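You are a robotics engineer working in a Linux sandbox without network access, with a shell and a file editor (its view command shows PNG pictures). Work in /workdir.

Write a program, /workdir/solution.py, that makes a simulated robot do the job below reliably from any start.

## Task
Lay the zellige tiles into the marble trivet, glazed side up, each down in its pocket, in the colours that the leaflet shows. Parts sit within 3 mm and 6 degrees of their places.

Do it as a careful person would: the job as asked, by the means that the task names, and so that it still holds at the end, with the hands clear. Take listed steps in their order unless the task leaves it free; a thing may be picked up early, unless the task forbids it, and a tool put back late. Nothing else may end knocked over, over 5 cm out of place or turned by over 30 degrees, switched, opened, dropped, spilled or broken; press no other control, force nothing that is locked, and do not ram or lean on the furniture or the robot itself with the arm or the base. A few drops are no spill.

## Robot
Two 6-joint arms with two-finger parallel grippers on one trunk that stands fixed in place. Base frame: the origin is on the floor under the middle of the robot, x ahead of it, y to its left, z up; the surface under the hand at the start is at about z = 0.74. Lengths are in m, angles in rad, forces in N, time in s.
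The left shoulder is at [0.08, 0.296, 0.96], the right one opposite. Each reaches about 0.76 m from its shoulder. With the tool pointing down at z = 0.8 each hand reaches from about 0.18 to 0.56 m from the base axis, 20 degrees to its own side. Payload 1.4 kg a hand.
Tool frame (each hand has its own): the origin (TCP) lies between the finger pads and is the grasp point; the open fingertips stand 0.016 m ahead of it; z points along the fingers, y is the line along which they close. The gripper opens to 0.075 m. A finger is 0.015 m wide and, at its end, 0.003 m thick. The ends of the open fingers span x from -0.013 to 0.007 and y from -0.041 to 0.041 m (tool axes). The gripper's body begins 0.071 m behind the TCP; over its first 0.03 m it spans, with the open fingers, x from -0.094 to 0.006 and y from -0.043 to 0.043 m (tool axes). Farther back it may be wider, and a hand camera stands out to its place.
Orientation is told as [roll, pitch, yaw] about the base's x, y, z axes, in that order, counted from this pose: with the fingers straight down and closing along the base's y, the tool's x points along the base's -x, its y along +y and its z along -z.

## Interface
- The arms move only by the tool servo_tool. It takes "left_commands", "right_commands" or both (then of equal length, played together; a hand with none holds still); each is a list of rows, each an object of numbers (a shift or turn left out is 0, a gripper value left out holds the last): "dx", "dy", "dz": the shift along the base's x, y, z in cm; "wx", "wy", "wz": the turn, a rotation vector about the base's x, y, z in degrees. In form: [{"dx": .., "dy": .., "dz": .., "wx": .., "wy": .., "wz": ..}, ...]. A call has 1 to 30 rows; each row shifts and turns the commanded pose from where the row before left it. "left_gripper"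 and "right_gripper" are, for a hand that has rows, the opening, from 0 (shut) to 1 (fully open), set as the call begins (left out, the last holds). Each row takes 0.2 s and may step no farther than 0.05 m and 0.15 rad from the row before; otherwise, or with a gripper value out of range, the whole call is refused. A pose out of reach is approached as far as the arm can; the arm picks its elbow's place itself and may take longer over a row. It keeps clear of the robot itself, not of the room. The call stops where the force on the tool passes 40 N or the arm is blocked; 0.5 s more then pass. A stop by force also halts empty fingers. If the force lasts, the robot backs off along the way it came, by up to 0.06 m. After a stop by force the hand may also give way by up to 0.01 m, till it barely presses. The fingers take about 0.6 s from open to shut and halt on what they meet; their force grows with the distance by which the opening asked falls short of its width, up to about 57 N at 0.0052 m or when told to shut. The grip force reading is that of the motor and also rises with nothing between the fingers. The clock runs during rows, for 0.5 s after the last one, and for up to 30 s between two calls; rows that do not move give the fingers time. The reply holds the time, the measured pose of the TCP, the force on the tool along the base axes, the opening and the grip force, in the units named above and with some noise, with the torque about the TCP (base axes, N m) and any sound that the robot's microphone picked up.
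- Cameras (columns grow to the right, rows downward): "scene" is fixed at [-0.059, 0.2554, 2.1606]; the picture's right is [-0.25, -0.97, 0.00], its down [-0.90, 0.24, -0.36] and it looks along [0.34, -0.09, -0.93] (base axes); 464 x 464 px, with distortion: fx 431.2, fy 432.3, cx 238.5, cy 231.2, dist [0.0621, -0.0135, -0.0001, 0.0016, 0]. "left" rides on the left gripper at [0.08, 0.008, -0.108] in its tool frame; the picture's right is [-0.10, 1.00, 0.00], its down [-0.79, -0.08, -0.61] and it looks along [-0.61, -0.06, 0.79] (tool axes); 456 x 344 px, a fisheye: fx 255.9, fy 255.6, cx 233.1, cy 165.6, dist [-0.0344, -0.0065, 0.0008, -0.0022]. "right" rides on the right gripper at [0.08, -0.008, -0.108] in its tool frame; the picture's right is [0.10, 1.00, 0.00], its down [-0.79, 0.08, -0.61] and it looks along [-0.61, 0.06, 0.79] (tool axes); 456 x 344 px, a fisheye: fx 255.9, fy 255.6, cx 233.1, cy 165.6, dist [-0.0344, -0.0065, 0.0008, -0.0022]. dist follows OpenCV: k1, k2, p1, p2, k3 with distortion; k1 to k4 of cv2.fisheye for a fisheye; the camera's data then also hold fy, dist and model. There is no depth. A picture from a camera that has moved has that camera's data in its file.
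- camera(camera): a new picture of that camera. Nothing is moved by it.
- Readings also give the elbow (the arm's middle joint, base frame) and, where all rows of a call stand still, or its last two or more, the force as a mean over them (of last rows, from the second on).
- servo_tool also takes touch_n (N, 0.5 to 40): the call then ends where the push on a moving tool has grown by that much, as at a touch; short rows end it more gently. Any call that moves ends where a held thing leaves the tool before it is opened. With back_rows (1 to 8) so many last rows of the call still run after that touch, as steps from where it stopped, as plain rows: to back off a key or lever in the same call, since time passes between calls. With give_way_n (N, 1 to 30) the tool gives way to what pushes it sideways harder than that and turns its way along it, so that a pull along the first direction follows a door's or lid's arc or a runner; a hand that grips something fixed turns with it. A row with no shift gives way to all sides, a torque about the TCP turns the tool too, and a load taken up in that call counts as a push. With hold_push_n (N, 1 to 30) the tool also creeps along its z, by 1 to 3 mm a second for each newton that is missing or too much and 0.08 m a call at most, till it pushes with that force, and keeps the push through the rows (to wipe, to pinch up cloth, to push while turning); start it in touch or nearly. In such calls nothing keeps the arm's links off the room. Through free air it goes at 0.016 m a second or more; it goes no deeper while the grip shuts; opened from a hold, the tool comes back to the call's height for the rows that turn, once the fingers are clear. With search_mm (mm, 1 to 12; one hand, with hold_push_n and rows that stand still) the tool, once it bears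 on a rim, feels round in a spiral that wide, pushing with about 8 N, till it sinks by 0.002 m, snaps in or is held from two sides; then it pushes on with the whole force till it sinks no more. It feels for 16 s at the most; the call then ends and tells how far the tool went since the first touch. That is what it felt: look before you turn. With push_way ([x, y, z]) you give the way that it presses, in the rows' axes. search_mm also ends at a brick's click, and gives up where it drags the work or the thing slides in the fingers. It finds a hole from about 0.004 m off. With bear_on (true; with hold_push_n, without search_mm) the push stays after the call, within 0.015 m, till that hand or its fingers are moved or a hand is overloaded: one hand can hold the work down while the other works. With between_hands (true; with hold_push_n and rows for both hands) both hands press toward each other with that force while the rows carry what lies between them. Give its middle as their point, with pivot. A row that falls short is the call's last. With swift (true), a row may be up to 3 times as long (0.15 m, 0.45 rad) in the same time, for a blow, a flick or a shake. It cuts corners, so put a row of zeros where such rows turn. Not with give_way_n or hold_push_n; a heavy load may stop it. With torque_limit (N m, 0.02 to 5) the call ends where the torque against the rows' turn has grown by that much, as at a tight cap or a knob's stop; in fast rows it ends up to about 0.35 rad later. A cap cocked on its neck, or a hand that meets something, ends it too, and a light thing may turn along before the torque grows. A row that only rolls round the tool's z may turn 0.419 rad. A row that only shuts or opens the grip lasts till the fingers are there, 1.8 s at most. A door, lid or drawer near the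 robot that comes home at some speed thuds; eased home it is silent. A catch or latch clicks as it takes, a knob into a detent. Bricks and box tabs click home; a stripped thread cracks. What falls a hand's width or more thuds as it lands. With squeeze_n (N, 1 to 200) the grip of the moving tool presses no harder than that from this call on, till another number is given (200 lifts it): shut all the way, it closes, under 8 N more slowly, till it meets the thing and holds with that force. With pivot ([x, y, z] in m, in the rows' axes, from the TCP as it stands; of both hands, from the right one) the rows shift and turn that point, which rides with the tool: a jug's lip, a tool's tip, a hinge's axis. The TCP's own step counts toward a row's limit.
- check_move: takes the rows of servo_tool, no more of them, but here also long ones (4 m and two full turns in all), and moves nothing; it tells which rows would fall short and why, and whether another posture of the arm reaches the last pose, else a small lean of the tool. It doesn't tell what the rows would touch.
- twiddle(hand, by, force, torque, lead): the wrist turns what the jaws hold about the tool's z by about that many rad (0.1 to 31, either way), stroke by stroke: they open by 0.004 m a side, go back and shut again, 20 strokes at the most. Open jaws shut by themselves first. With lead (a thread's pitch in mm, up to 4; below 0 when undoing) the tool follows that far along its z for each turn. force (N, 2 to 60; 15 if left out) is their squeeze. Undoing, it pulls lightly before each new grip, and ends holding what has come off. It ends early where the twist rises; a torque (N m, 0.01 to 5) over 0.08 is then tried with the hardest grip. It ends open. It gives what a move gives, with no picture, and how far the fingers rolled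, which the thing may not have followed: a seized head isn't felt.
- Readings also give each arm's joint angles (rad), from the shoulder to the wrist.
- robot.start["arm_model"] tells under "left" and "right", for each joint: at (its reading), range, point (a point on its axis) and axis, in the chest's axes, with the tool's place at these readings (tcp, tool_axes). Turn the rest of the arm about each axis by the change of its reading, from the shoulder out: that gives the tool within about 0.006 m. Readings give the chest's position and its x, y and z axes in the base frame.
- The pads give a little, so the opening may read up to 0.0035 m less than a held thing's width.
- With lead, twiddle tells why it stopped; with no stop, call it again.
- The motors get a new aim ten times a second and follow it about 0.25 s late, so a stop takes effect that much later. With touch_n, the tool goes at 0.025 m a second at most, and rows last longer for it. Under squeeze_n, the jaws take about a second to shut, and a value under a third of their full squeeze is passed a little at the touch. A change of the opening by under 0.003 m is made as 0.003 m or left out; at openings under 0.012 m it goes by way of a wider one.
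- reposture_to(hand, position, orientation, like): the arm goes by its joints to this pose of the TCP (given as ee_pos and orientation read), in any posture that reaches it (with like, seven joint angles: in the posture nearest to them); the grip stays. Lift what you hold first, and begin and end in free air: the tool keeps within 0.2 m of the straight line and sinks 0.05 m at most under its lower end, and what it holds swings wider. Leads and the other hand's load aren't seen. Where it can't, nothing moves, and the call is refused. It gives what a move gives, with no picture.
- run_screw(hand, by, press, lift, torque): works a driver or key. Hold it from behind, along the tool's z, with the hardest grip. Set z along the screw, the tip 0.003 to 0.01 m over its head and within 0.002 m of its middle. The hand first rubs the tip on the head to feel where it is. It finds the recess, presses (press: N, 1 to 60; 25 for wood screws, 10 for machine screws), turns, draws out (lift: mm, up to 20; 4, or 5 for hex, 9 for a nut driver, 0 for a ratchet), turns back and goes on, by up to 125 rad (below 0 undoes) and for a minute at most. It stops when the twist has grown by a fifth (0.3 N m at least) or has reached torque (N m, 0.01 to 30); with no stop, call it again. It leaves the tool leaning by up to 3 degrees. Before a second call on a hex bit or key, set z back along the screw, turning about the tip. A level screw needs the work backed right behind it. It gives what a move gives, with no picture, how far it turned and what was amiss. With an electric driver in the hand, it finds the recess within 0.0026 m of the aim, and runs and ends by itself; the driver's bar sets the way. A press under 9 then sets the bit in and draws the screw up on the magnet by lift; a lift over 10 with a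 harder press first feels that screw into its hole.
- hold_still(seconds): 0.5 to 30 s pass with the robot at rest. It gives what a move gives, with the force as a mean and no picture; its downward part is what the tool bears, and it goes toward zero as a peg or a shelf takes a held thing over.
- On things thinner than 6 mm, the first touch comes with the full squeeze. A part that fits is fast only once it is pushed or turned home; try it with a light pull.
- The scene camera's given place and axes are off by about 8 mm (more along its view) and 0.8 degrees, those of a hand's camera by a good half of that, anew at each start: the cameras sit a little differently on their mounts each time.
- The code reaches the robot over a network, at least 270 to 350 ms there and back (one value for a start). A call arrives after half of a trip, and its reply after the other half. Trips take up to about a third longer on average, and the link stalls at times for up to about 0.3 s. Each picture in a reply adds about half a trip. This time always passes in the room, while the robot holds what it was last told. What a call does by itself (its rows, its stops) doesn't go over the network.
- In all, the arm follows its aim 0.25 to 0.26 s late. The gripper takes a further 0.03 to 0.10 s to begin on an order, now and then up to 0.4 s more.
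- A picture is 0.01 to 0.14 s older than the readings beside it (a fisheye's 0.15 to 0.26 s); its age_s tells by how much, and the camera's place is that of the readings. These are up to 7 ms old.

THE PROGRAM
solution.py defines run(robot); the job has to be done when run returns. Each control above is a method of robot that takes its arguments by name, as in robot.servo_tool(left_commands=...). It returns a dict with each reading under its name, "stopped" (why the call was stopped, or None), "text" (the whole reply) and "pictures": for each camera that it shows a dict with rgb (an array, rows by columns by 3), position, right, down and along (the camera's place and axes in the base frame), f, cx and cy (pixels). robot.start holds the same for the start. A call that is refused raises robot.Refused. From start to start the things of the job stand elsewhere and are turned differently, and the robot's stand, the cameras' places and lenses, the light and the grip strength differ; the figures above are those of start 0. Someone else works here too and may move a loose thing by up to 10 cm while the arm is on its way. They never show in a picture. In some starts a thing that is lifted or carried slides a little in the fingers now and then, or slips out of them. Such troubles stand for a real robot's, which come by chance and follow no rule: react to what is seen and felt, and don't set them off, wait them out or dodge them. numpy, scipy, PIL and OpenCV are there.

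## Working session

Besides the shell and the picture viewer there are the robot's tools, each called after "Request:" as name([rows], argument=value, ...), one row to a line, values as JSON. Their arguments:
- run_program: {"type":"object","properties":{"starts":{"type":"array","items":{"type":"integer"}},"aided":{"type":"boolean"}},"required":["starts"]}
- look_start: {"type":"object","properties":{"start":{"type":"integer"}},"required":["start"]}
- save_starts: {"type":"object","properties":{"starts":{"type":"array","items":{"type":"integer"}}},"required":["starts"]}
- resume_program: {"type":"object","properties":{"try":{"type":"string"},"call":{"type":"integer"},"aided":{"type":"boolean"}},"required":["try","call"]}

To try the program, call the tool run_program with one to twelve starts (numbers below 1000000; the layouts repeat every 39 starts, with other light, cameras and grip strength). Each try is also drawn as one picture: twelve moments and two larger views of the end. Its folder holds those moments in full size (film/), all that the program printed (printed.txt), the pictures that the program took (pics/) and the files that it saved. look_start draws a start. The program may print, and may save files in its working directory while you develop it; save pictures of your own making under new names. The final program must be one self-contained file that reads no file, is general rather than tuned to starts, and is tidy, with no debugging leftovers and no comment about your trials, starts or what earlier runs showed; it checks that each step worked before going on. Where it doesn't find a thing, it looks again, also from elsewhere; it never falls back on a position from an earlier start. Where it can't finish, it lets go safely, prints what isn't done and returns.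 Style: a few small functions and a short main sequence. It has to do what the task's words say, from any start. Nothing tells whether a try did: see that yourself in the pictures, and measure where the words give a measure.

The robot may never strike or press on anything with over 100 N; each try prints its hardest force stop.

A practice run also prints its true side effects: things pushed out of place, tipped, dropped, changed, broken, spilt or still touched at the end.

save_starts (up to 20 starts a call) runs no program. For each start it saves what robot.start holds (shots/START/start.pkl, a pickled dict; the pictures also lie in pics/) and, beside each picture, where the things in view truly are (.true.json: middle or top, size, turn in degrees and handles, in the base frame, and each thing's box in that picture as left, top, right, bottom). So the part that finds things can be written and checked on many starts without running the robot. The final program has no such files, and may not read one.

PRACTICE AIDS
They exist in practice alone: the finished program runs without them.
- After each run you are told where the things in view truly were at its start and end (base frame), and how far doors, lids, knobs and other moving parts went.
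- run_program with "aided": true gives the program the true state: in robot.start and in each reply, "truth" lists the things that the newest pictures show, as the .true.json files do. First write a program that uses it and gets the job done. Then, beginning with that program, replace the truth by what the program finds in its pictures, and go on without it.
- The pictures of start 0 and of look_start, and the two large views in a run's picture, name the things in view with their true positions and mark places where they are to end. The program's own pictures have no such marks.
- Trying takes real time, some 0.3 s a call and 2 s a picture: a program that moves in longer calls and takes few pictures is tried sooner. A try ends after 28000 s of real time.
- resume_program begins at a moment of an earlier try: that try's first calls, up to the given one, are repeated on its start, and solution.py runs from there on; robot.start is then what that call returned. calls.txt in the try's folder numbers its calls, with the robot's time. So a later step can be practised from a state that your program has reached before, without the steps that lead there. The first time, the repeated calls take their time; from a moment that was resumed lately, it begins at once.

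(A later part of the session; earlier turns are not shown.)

```bash
cd /workdir; ls; wc -l src/*.py; cat mk.sh; cat dev.py
```

```text
base.py
cal.pkl
cal.py
cal2.py
cal3.py
cal4.py
cal5.pkl
cal5.py
cal6.py
cal7.py
cal8.pkl
cal8.py
cal9.py
cam.py
cem.py
cl1.py
cl2.py
cl3.py
cl4.py
cl5.py
cl6.py
close.pkl
collect.py
collect2.py
dev.py
e.py
e10.py
e11.py
e12.py
e13.py
e14.py
e15.py
e2.py
e3.py
e4.py
e5.py
e6.py
e7.py
e8.py
e9.py
ed.py
exp1.py
exp2.py
exp3.py
fitfing.py
fitgeo.py
i1.py
i2.py
i3.py
i4.py
i5.py
i6.py
kin.py
laid.pkl
lens.py
lf.py
lib.py
m1.py
mk.sh
mos.py
mv1.py
mv2.py
off.py
old
pics
plan1.py
plan2.py
plan3.py
plan4.py
plan5.py
plan6.py
pr1.py
pr2.py
reach2.py
runs
s1.py
s2.py
s3.py
s4.py
s5.py
seated.pkl
see.pkl
shots
sl1.py
solution.py
src
st0.py
st1.py
st2.py
st3.py
st4.py
st5.py
st6.py
stF.pkl
start0
stat.py
study.pkl
surv.pkl
sv1.py
sv2.py
sv3.py
sv4.py
t1.py
tr.sh
tt.py
v
  175 src/a_geometry.py
  174 src/b_vision.py
  245 src/c_find.py
  245 src/d_arm.py
   84 src/e_plan.py
  482 src/f_job.py
 1405 total
cd /workdir; cat src/*.py dev.py > solution.py; python3 -c "import ast;ast.parse(open('solution.py').read())"; python3 -m pyflakes solution.py 2>/dev/null; true


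# ================= development hooks
import pickle, time, traceback, sys
np.set_printoptions(precision=1, suppress=True, linewidth=200)
U = np.array([1e3] * 3 + [1 / DEG] * 3)
LOG, VIEWS, STATE = [], [], {'calls': 0, 'troubles': 0, 'truth': None, 't': 0}
MAX_TROUBLES = 9
_out = open('trace.txt', 'w')
def say(*a): print(*a, file=_out, flush=True)
def wrapfn(owner, name, after=None, before=None):
    f = owner[name] if isinstance(owner, dict) else getattr(owner, name)
    def g(*a, **k):
        c = before(*a, **k) if before else None
        r = f(*a, **k)
        if after: after(r, c, *a, **k)
        return r
    owner.__setitem__(name, g) if isinstance(owner, dict) else setattr(owner, name, g)
def _look(v, c, arm):
    v.index = len(VIEWS); v.truth = STATE['truth']
    lens = dict(v.lens); lens['rgb'] = cv2.imencode('.png', np.asarray(v.lens['rgb']))[1]
    VIEWS.append(dict(lens=lens, camera=v.camera, tool=arm.tool, opening=arm.opening, white=arm.white, side=arm.side, reading=arm.reading,
                      truth=STATE['truth'], t=STATE['t'], call=STATE['calls'], who=sys._getframe(2).f_code.co_name))
wrapfn(Arm, 'look', _look)
def P(T): return f"{T[:3,3]*1e3} y{yaw_of(T)/DEG:.0f} t{tilt_of(T)/DEG:.0f}"
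def vs_truth(view, shape, T):
    c = apply(T, (0, 0, -.0085)); ts = [t for t in view.truth or [] if shape in t['name'] and np.linalg.norm(c - t['centre']) < .03]
    return f" err{(c - ts[0]['centre'])*1e3} tilt {tilt_of(T)/DEG:.0f}/{ts[0]['tilt']}" if ts else ''
def _fit(r, c, view, shape, guesses, *a, **k):
    who = sys._getframe(2).f_code.co_name; T = guesses[0]
    if who in ('locate', 'see') or who == 'offset_in' and sys._getframe(3).f_code.co_name == 'lay':
        LOG.append(dict(kind=who, view=view.index, shape=shape, guess=T, T=r[0], share=r[2]))
        say(f'    {who} v{view.index} {r[2]:.2f}', step_to(T, r[0]) * U, vs_truth(view, shape, r[0]))
wrapfn(globals(), 'search_tile', _fit)
def _tf(r, c, view, tile):
    LOG.append(dict(kind='study', view=view.index, shape=tile.shape, colour=tile.colour, guess=tile.pose, T=r[0], share=r[1]))
    say(f'  study v{view.index} {tile.colour} {tile.shape} {r[1]:.2f} {P(r[0])}', vs_truth(view, tile.shape, r[0]))
wrapfn(globals(), 'close_fit', _tf)
def _ft(r, c, views, T, pockets, *a, **k):
    if sys._getframe(2).f_code.co_name in ('search_trivet', 'locate_trivet'):
        LOG.append(dict(kind='trivet', views=[v.index for v in views], guess=T, T=r[0], share=r[1], filled=[p.filled for p in pockets]))
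        say(f'    trivet {r[1]:.2f}', step_to(T, r[0]) * U)
wrapfn(globals(), 'fit_trivet', _ft)
def _lu(arm, locate, tol):
    misses = []
    def loc(view):
        g = locate(view); misses.append(step_to(g, arm.tool)[[0, 1, 2, 5]] * U[[0, 1, 2, 5]]); return g
    try: return _line_up(arm, loc, tol)
    finally: say('   lined', len(misses), f'el{arm.joints(arm.tool)[0][2]:.2f}', *misses)
_line_up, line_up = line_up, _lu
def _ins(load, seat_in, attempt):
    seats = []
    def f(view): seats.append(seat_in(view)); STATE['pose'] = load.pose; return seats[-1]
    r = _insert(load, f, attempt); say('   insert', r, step_to(seats[-1], STATE['pose']) * U, 'sunk', STATE['sunk'], f'give {load.arm.give*1e3:.1f} raised {load.raised*1e3:.1f} bite {-apply(inv(load.held), TIP)[2]*1e3:.1f}', 'F', np.array(load.arm.reply[load.arm.name + '_contact_force']), f'w{load.arm.opening*1e3:.1f}')
    return r
_insert, Load.insert = Load.insert, _ins
wrapfn(Load, 'foot_is_hidden', lambda r, c, *a: STATE.__setitem__('sunk', r))
wrapfn(Job, 'pinch', lambda r, c, job, arm, goal: say(f'   pinch {arm.name} w{arm.opening*1e3:.1f} lean {tilt_of(arm.tool @ DOWN)/DEG:.0f}'))
wrapfn(globals(), 'feel_top', lambda r, c, grip, tile: say('   felt', f'{(tile.pose[2, 3] - c) * 1e3:.1f}', 'F', grip.arm.reply[grip.arm.name + '_contact_force'][2]), lambda grip, tile: tile.pose[2, 3])
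wrapfn(Job, 'take', lambda r, c, job, grip, tile, T: say(f'   width {grip.arm.opening*1e3:.1f} held', step_to(inv(grip.hold), job.load.held)[:3] * 1e3),
       lambda job, grip, tile, T: say(f"t={STATE['t']:.0f} call {STATE['calls']} {grip.arm.name} lean {grip.lean/DEG:.0f} w{grip.width*1e3:.0f} {tile.colour} {tile.shape} {P(T)}"))
wrapfn(Job, 'lay', None, lambda job, seat, pocket: say('    ->', pocket.name, P(seat)))
wrapfn(Job, 'set_down', None, lambda job, spot: say('    -> table', P(spot)))
def _sv(r, c, job):
    LOG.append(dict(kind='survey', views=list(range(c, len(VIEWS))), trivet=job.trivet, filled=[p.filled for p in job.pockets], tiles=[vars(t).copy() for t in job.tiles]))
    say('survey: loose', len(job.tiles), 'laid', 19 - len(job.empty()), 'trivet', P(job.trivet), 'call', STATE['calls'], f'v{c}')
    for t in job.tiles: say('      ', *t.kind[::-1], P(t.pose))
wrapfn(Job, 'survey', _sv, lambda job, *a, **k: len(VIEWS))
wrapfn(Job, 'slide_trivet', lambda r, c, job, goal: say('slid', P(c), '->', P(job.trivet), 'goal', P(goal)), lambda job, goal: job.trivet)
wrapfn(Job, 'get_bearings', lambda r, c, job: say('bearings', P(job.trivet), [np.r_[a.errors[:6] / DEG, a.errors[6:9] * 1e3, a.errors[9:] / DEG] for a in job.arms]))
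_T = Trouble.__init__
def _ti(self, *a):
    _T(self, *a); say('!! TROUBLE', *a, 'call', STATE['calls']); STATE['troubles'] += 1
    if STATE['troubles'] > MAX_TROUBLES: raise RuntimeError('too many troubles')
Trouble.__init__ = _ti
MOVES = []
_play = play
def play(paths, rest=0, opening=None, **options):
    try: _play(paths, rest, opening, **options)
    finally:
        f = sys._getframe(1); who = []
        while f and len(who) < 5: who.append(f.f_code.co_name); f = f.f_back
        for arm, path in paths.items():
            r = arm.reply
            MOVES.append(dict(call=STATE['calls'], side=arm.side, n=len(path), rest=rest, aim=arm.aim, tool=arm.tool, told=arm.told, reading=arm.reading, who=who, t=r['time'], goal=STATE.get('goal'),
                              force=r[arm.name + '_contact_force'], w=arm.opening, q=r[arm.name + '_joint angles'], text=r['text'], options=options))
wrapfn(Arm, 'steer', None, lambda arm, T, *a, **k: STATE.__setitem__('goal', T))
class Counted:
    def __init__(s, r): s._r = r; s.start = r.start; s.Refused = r.Refused
    def __getattr__(s, n):
        f = getattr(s._r, n)
        def g(**k):
            STATE['calls'] += 1; r = f(**k)
            STATE['rows'] = len(k.get('left_commands', k.get('right_commands', [])))
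            if n == 'camera': STATE['truth'] = r.get('truth')
            STATE['t'] = r.get('time', STATE['t'])
            return r
        return g
_run = run
def run(robot):
    try: _run(Counted(robot))
    except Exception: say(traceback.format_exc()); print(traceback.format_exc()[-200:])
    finally: pickle.dump((LOG, VIEWS), open('log.pkl', 'wb')); pickle.dump(MOVES, open('moves.pkl', 'wb'))
DROPS = {}
_carry = Load.carry_over
def _co(load, goal):
    STATE['carries'] = STATE.get('carries', 0) + 1
    if STATE['carries'] in STATE.get('drops', ()):
        arm = load.arm; arm.rise(); T = shifted(goal, z=45 * MM) @ inv(load.held); path = arm.arc(T)
        k = max(1, len(path) - 2 - STATE['carries'] % 4)
        arm.follow(path[:k]); say('   DROP at', P(load.pose)); arm.follow(path[k:] + path[-1:] * 2, opening=arm.opening + 12 * MM); arm.follow([], rest=4, opening=0)
        STATE['troubles'] -= 1
        raise Trouble('dropped on purpose')
    _carry(load, goal)
Load.carry_over = _co
_run2 = run
def run(robot):
    STATE['drops'] = DROPS.get(round(robot.start['left_ee_pos'][0], 3), ())
    _run2(robot)
```

```bash
cd /workdir; cat src/a_geometry.py src/b_vision.py
```

```text
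"""Lays the zellige tiles into the marble trivet, step by step as the leaflet shows."""
import collections
import contextlib
import itertools

import cv2
import numpy as np
from scipy.optimize import least_squares, linear_sum_assignment
from scipy.spatial.transform import Rotation

MM = 1e-3
DEG = np.pi / 180


# ---------------------------------------------------------------- poses (4 x 4 matrices)

def pose(position=(0, 0, 0), turn=(0, 0, 0)):
    """A pose from a position and a rotation vector or matrix."""
    T = np.eye(4)
    T[:3, :3] = turn if np.shape(turn) == (3, 3) else cv2.Rodrigues(np.array(turn, float))[0]
    T[:3, 3] = position
    return T


def level(position, yaw):
    return pose(position, (0, 0, yaw))


def inv(T):
    return pose(-T[:3, :3].T @ T[:3, 3], T[:3, :3].T)


def apply(T, points):
    return np.asarray(points) @ T[:3, :3].T + T[:3, 3]


def shifted(T, x=0.0, y=0.0, z=0.0):
    return pose((x, y, z)) @ T


def stepped(T, step):
    """T shifted by step[:3] and turned about its origin by step[3:], both in the outer axes."""
    return pose(T[:3, 3] + step[:3], pose(turn=step[3:])[:3, :3] @ T[:3, :3])


def step_to(A, B):
    return np.r_[B[:3, 3] - A[:3, 3], Rotation.from_matrix(B[:3, :3] @ A[:3, :3].T).as_rotvec()]


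def yaw_of(T):
    return np.arctan2(T[1, 0], T[0, 0])


def tilt_of(T):
    return np.arccos(np.clip(T[2, 2], -1, 1))


def apart(A, B):
    return np.hypot(*(A[:2, 3] - B[:2, 3]))


def wrap(angle, period=2 * np.pi):
    return (angle + period / 2) % period - period / 2


DOWN = pose(turn=np.diag([-1.0, 1.0, -1.0]))


def tool_pose(position, yaw=0.0, lean=0.0, side=0.0):
    """Fingers down; they lean forward about the closing line and sideways across it."""
    return level(position, yaw) @ pose(turn=(0, -lean, 0)) @ pose(turn=(side, 0, 0)) @ DOWN


# ---------------------------------------------------------------- the arm's links

UPPER_ARM, FOREARM, FOREARM_BEND = 0.264, np.hypot(0.245, 0.06), np.arctan2(0.06, 0.245)
WRIST, TCP_AHEAD, TCP_ASIDE = 0.074, 0.1663, 0.044


def joints_for(side, T):
    """Joint angles (in one sense for both arms) for a tool pose, and the reach left over in m."""
    centre = T[:3, 3] - TCP_AHEAD * T[:3, 2] - TCP_ASIDE * T[:3, 0] - (0.06, 0.3 * side, 0.96)
    swing = np.arctan2(centre[1], centre[0])
    c, s = np.cos(swing), np.sin(swing)
    x, _, z = (np.array([[c, s, 0], [-s, c, 0], [0, 0, 1]]) @ T[:3, :3]).T
    pitch = np.arctan2(z[0], z[2]) % (2 * np.pi)
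    out = np.hypot(centre[0], centre[1]) - 0.02 - WRIST * np.sin(pitch)
    up = centre[2] - WRIST * np.cos(pitch)
    span = np.hypot(out, up)
    elbow = np.arccos(np.clip((span**2 - UPPER_ARM**2 - FOREARM**2) / (2 * UPPER_ARM * FOREARM), -1, 1))
    shoulder = np.arctan2(out, up) - np.arctan2(FOREARM * np.sin(elbow), UPPER_ARM + FOREARM * np.cos(elbow))
    elbow += FOREARM_BEND
    c, s = np.cos(pitch), np.sin(pitch)
    roll = np.arctan2(x[1] * (s * z[0] + c * z[2]) - z[1] * (s * x[0] + c * x[2]), c * x[0] - s * x[2])
    angles = np.array([swing, shoulder, elbow, pitch - shoulder - elbow, np.arcsin(np.clip(z[1], -1, 1)), roll])
    return angles, UPPER_ARM + FOREARM - span


def tool_for(side, q):
    T = level((0.06, 0.3 * side, 0.96), q[0]) @ pose((0.02, 0, 0), (0, q[1], 0))
    T = T @ pose((0, 0, UPPER_ARM), (0, q[2], 0)) @ pose((-0.06, 0, 0.245), (0, q[3], 0))
    return T @ pose((0, 0, WRIST), (-q[4], 0, 0)) @ pose(turn=(0, 0, q[5])) @ pose((TCP_ASIDE, 0, TCP_AHEAD))


# ---------------------------------------------------------------- the trivet and its tiles

TABLE_Z, TRIVET_Z = 0.74, 0.76
THICK, PROUD = 17 * MM, 9.5 * MM  # a tile's height, and how far it stands out when it is laid
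# The lines round a tile, as inset and depth: its top, the end of the glaze, where the foot draws in, its bottom.
PROFILE = np.array([(0.45, 0), (0, 9.4), (0, 12.5), (3.1, 17)]) * MM


def star(tip):
    angles = np.arange(16) * np.pi / 8
    return np.c_[np.cos(angles), np.sin(angles)] * np.tile([tip, 0.7654 * tip], 8)[:, None]


def grown(polygon, by):
    """An anticlockwise polygon with each side moved outward."""
    along = np.roll(polygon, -1, 0) - polygon
    out = along[:, ::-1] * (1, -1) / np.linalg.norm(along, axis=1)[:, None]
    before = np.roll(out, 1, 0)
    return polygon + by * (out + before) / (1 + (out * before).sum(1))[:, None]


def lifted(polygon, z=0.0):
    return np.c_[polygon, np.full(len(polygon), z)]


OUTLINE = {"large star": star(27 * MM), "small star": star(20 * MM),
           "petal": np.array([(34, 0), (16, 15), (-16, 15), (-34, 0), (-16, -15), (16, -15)]) * MM,
           "diamond": np.array([(27, 0), (0, 17), (-27, 0), (0, -17)]) * MM}
SYMMETRY = {"large star": np.pi / 4, "small star": np.pi / 4, "petal": np.pi, "diamond": np.pi}
RIM = np.array([(185, 50), (97, 138), (-97, 138), (-185, 50), (-185, -50), (-97, -138), (97, -138), (185, -50)]) * MM

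# The leaflet's steps: shape, colour, and the pockets' distance from the middle and angles from the long axis.
LEAFLET = [("large star", "red", 0.0, [0]),
           ("petal", "blue", 64 * MM, [22.5, 112.5, 202.5, 292.5]),
           ("petal", "green", 64 * MM, [67.5, 157.5, 247.5, 337.5]),
           ("diamond", "yellow", 99 * MM, [0, 90, 180, 270]),
           ("diamond", "black", 99 * MM, [45, 135, 225, 315]),
           ("small star", "red", 154 * MM, [0, 180])]


class Tile:
    """Its pose is that of the middle of its glazed face, with x along its length."""

    def __init__(self, shape, colour, T):
        self.shape, self.colour, self.pose = shape, colour, T
        self.kind, self.name, self.studied = (shape, colour), f"{colour} {shape}", False


class Pocket:
    """Its seat is the pose of its tile in the frame of the trivet's top."""

    def __init__(self, shape, colour, radius, angle):
        self.shape, self.colour, self.kind, self.filled = shape, colour, (shape, colour), False
        self.name = f"{colour} {shape} at {angle} degrees"
        self.seat = level((0, 0, PROUD), angle * DEG) @ pose((radius, 0, 0))
        self.outline = apply(self.seat, lifted(grown(OUTLINE[shape], 0.42 * MM), -PROUD))


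def alike(shape, T):
    """All poses in which a tile looks as it does at T."""
    return [T @ level((0, 0, 0), yaw) for yaw in np.arange(0, 6.2, SYMMETRY[shape])]


def outside(trivet, points):
    """How far points lie outside the rim of the trivet."""
    outward = (np.roll(RIM, -1, 0) - RIM)[:, ::-1] * (1, -1)
    return ((apply(inv(trivet), points)[..., :2] @ outward.T - (RIM * outward).sum(1)) / np.hypot(*outward.T)).max(-1)


def all_pockets():
    return [Pocket(shape, colour, radius, a) for shape, colour, radius, angles in LEAFLET for a in angles]


# ---------------------------------------------------------------- pictures and edge fitting

class View:
    """One picture, with the pose of its camera."""

    def __init__(self, picture, white=(255, 255, 255)):
        self.lens = picture
        rgb = cv2.GaussianBlur(np.asarray(picture["rgb"], np.float32), (0, 0), 0.6)
        self.rgb, self.grey = rgb / np.float32(white), rgb.mean(2)
        u, _, v = np.linalg.svd(np.array([picture["right"], picture["down"], picture["along"]], float).T)
        self.camera = pose(picture["position"], u @ v)
        self.free = np.zeros(self.grey.shape, np.uint8)
        self.free[2:-2, 2:-2] = 1
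        slopes = cv2.Scharr(logs_of(self.rgb), -1, 1, 0) / 32 + 1j * cv2.Scharr(logs_of(self.rgb), -1, 0, 1) / 32
        grain = -(slopes**2).sum(2) / ((abs(slopes) ** 2).sum(2) + 0.035**2)
        self.grain = np.float32(np.dstack([grain.real, grain.imag]))  # edges as doubled angles; strong ones of length 1

    def pixels(self, points):
        x, y, z = np.moveaxis((points - self.camera[:3, 3]) @ self.camera[:3, :3], -1, 0)
        k, r = self.lens["dist"], np.hypot(x, y) + 1e-12
        a = np.minimum(np.arctan2(r, z), 1.3)
        scale = a * (1 + a**2 * (k[0] + a**2 * (k[1] + a**2 * (k[2] + a**2 * k[3])))) / r
        return np.stack([self.lens["f"] * x * scale + self.lens["cx"], self.lens["fy"] * y * scale + self.lens["cy"]], -1)

    def shows(self, uv):
        return sample(self.free, uv, cv2.INTER_NEAREST) > 0

    def hide(self, corners):
        """Marks the pixels that a convex body covers."""
        cv2.fillConvexPoly(self.free, cv2.convexHull(np.round(16 * self.pixels(corners)).astype(np.int32)), 0, shift=4)

    def from_above(self, image, points):
        """The image laid out on a grid of points, and which of them it shows."""
        uv = self.pixels(points)
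        return sample(image, uv), self.shows(uv)


def sample(image, uv, how=cv2.INTER_LINEAR):
    values = cv2.remap(image, np.float32(uv).reshape(-1, uv.shape[-2], 2), None, how)
    return values.reshape(uv.shape[:-1] + image.shape[2:])


def logs_of(rgb):
    return np.log(rgb + 0.07)


def edge_points(start, end, outward, spacing):
    """Rows of point, direction and outward direction along a straight edge."""
    start, end = np.asarray(start, float), np.asarray(end, float)
    length = np.linalg.norm(end - start)
    return [(p, (end - start) / length, outward) for p in np.linspace(start, end, max(3, int(length / spacing) + 2))[1:-1]]


def polygon_edges(polygon, spacing):
    return np.array([row for a, b in zip(polygon, np.roll(polygon, -1, 0))
                     for row in edge_points(a, b, np.cross(b - a, (0, 0, 1)) / np.linalg.norm(b - a), spacing)])


def edges_in_picture(view, edges, T):
    """Pixels and outward normals of the edges of a thing at pose T."""
    uv, ahead, outside = (view.pixels(apply(T, edges[:, 0] + 1e-4 * d)) for d in (0, edges[:, 1], edges[:, 2]))
    normal = (ahead - uv)[:, ::-1] * (1, -1)
    normal *= (np.sign((normal * (outside - uv)).sum(1)) / np.linalg.norm(normal, axis=1))[:, None]
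    return uv, normal


def across(uv, normal, reach):
    """Pixels in half steps along each normal, a little beyond reach to either side."""
    return uv[..., None, :] + normal[:, None] * np.arange(-reach - 1, reach + 1.01, 0.5)[:, None]


def peak(rise, reach):
    """Where each row of rises, taken across an edge, has its peak; and how high that is."""
    best = rise[:, 1:-1].argmax(1) + 1
    a, b, c = (rise[np.arange(len(rise)), best + k] for k in (-1, 0, 1))
    offset = (best - 1) / 2 - reach + 0.25 * (a - c) / np.minimum(a - 2 * b + c, -1e-6)
    return offset.clip(-reach - 1, reach + 1), np.where((b >= a) & (b >= c), b, 0)


def match_edges(view, edges, T, reach):
    """Points at which the picture brightens outward within reach, with pixels and normals; and how many are in view."""
    uv, normal = edges_in_picture(view, edges, T)
    visible = view.shows(uv + 2 * normal) & view.shows(uv - 2 * normal)
    grey = sample(view.grey, across(uv, normal, reach))
    offset, rise = peak(grey[:, 2:] - grey[:, :-2], reach)
    found = visible & (rise > 3)
    return view, edges[found, 0], (uv + normal * offset[:, None])[found], normal[found], visible.sum()


def fit_edges(match, T, reaches, prior=lambda T: []):
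    """Refines a pose on the edges that match(T, reach) finds; prior(T) gives further residuals.

    Returns the pose and the share of the edges in view that fit."""
    for reach in reaches:
        matches = match(T, reach)
        count = sum(len(points) for _, points, *_ in matches)
        if count < 10:
            return T, 0.0

        def misses(T):
            return np.concatenate([((view.pixels(apply(T, points)) - goal) * normal).sum(1)
                                   for view, points, goal, normal, _ in matches] + [prior(T)])

        miss = misses(T)
        slopes = np.array([misses(stepped(T, d)) - miss for d in 1e-5 * np.eye(6)]).T / 1e-5
        step = np.zeros(6)
        for _ in range(4):
            weight = 1 / (1 + ((miss + slopes @ step) / (0.25 * reach)) ** 2)
            weight[count:] = 1
            step = -np.linalg.solve(slopes.T * weight @ slopes + np.eye(6), slopes.T * weight @ miss)
        T = stepped(T, step)
    return T, np.sum(1 / (1 + (misses(T)[:count] / (0.55 * reach)) ** 4)) / sum(shown for *_, shown in matches)


def near_to(T, shift, turn):
    """A prior that keeps a pose near T: so much shift or turn (base axes) counts as one pixel."""
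    scale = np.r_[np.broadcast_to(shift, 3), np.broadcast_to(turn, 3)]
    return lambda P: step_to(T, P) / scale


def upright(T, height):
    """A prior that keeps the tilt of T, and its height more or less."""
    return near_to(T, (5 * MM, 5 * MM, height), (0.05 * DEG, 0.05 * DEG, 10 * DEG))


# ---------------------------------------------------------------- the hand in its own camera

def nominal_mount(side):
    along = np.array([-0.6096, -0.0592 * side, 0.7905])
    right = np.cross(along, (0, 0, 1))
    right /= np.linalg.norm(right)
    return pose((0.08, 0.008 * side, -0.108), np.array([right, np.cross(along, right), along]).T)


FINGER_BACK = np.array([(7.35, 2.6, 11.7), (8.2, 6.55, -14.2), (8.7, 18.5, -44.3)]) * MM
FINGER_PAD = np.array([(-21.2, 0.26, -4.3), (-52.0, 2.2, -39.3)]) * MM
FINGER_END = np.array([(6.7, 0.2, 14.7), (6.7, 2.2, 14.7)]) * MM


def finger_edges(opening):
    rows = (edge_points(*FINGER_BACK[:2], (0, 1, 0), 3 * MM) + edge_points(*FINGER_BACK[1:], (0, 1, 0), 2 * MM)
            + edge_points(*FINGER_PAD, (0, -1, 0), 2.5 * MM) + edge_points(*FINGER_END, (0, 0, 1), 0.5 * MM))
    edges = np.array(rows)
    edges[:, 0, 1] += opening / 2
    return np.r_[edges, edges * (1, -1, 1)]


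def find_mount(view, side, opening):
    """The camera's true pose on the hand, from the outline of the fingers; and how well that fits."""
    edges, tool = finger_edges(opening), view.camera @ inv(nominal_mount(side))
    _, normal = edges_in_picture(view, edges, tool)
    steps = np.arange(-14, 14.1) * MM
    shifts = np.array(list(itertools.product(steps[2:-2], steps[2:-2], steps[::2]))) @ view.camera[:3, :3].T
    uv = view.pixels(apply(tool, edges[:, 0]) + shifts[:, None])
    contrast = np.log((sample(view.grey, uv + 2 * normal) + 10) / (sample(view.grey, uv - 2 * normal) + 10))
    guess = shifted(tool, *shifts[contrast.clip(-0.5, 0.7).mean(1).argmax()])
    tool, share = fit_edges(lambda T, reach: [match_edges(view, edges, T, reach)], guess, (3, 2, 1.5, 1.5),
                            near_to(tool, 1, DEG))
    return inv(tool) @ view.camera, share


def hide_hand(view, tool, opening):
    finger = np.array([(8, -0.7, 16), (8, 3.4, 16), (-7, -0.7, 16), (-7, 3.4, 16), (8.5, 7.3, -14), (-30, 0, -14)]) * MM
    root = np.array([(8.5, 7.3, -14), (-30, 0, -14), (8.5, 0, -14), (9, 22, -44), (-58, 1.5, -44), (9, 1, -44)]) * MM
    base = np.array([(9, 22, -44), (-58, 1.5, -44), (9, 1, -44), (9, 30, -62), (9, 0, -62), (-80, 2, -62)]) * MM
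    parts = [(part + (0, opening / 2, 0)) * (1, s, 1) for part in (finger, root, base) for s in (1, -1)]
    parts.append(np.array([(x, y, z) for x in (9, -90) for y in np.linspace(-48, 48, 7) for z in (-62, -90)]) * MM)
    parts.append(np.array([(x, y, z) for x in (9, -5) for y in np.linspace(-55, 55, 7) for z in (-55, -62)]) * MM)
    for part in parts:
        view.hide(apply(tool, part))
    rows, columns = np.indices(view.free.shape)
    view.free[(np.hypot(columns - view.lens["cx"], rows - view.lens["cy"]) > 0.97 * view.lens["f"]) | (rows > 290)] = 0
```

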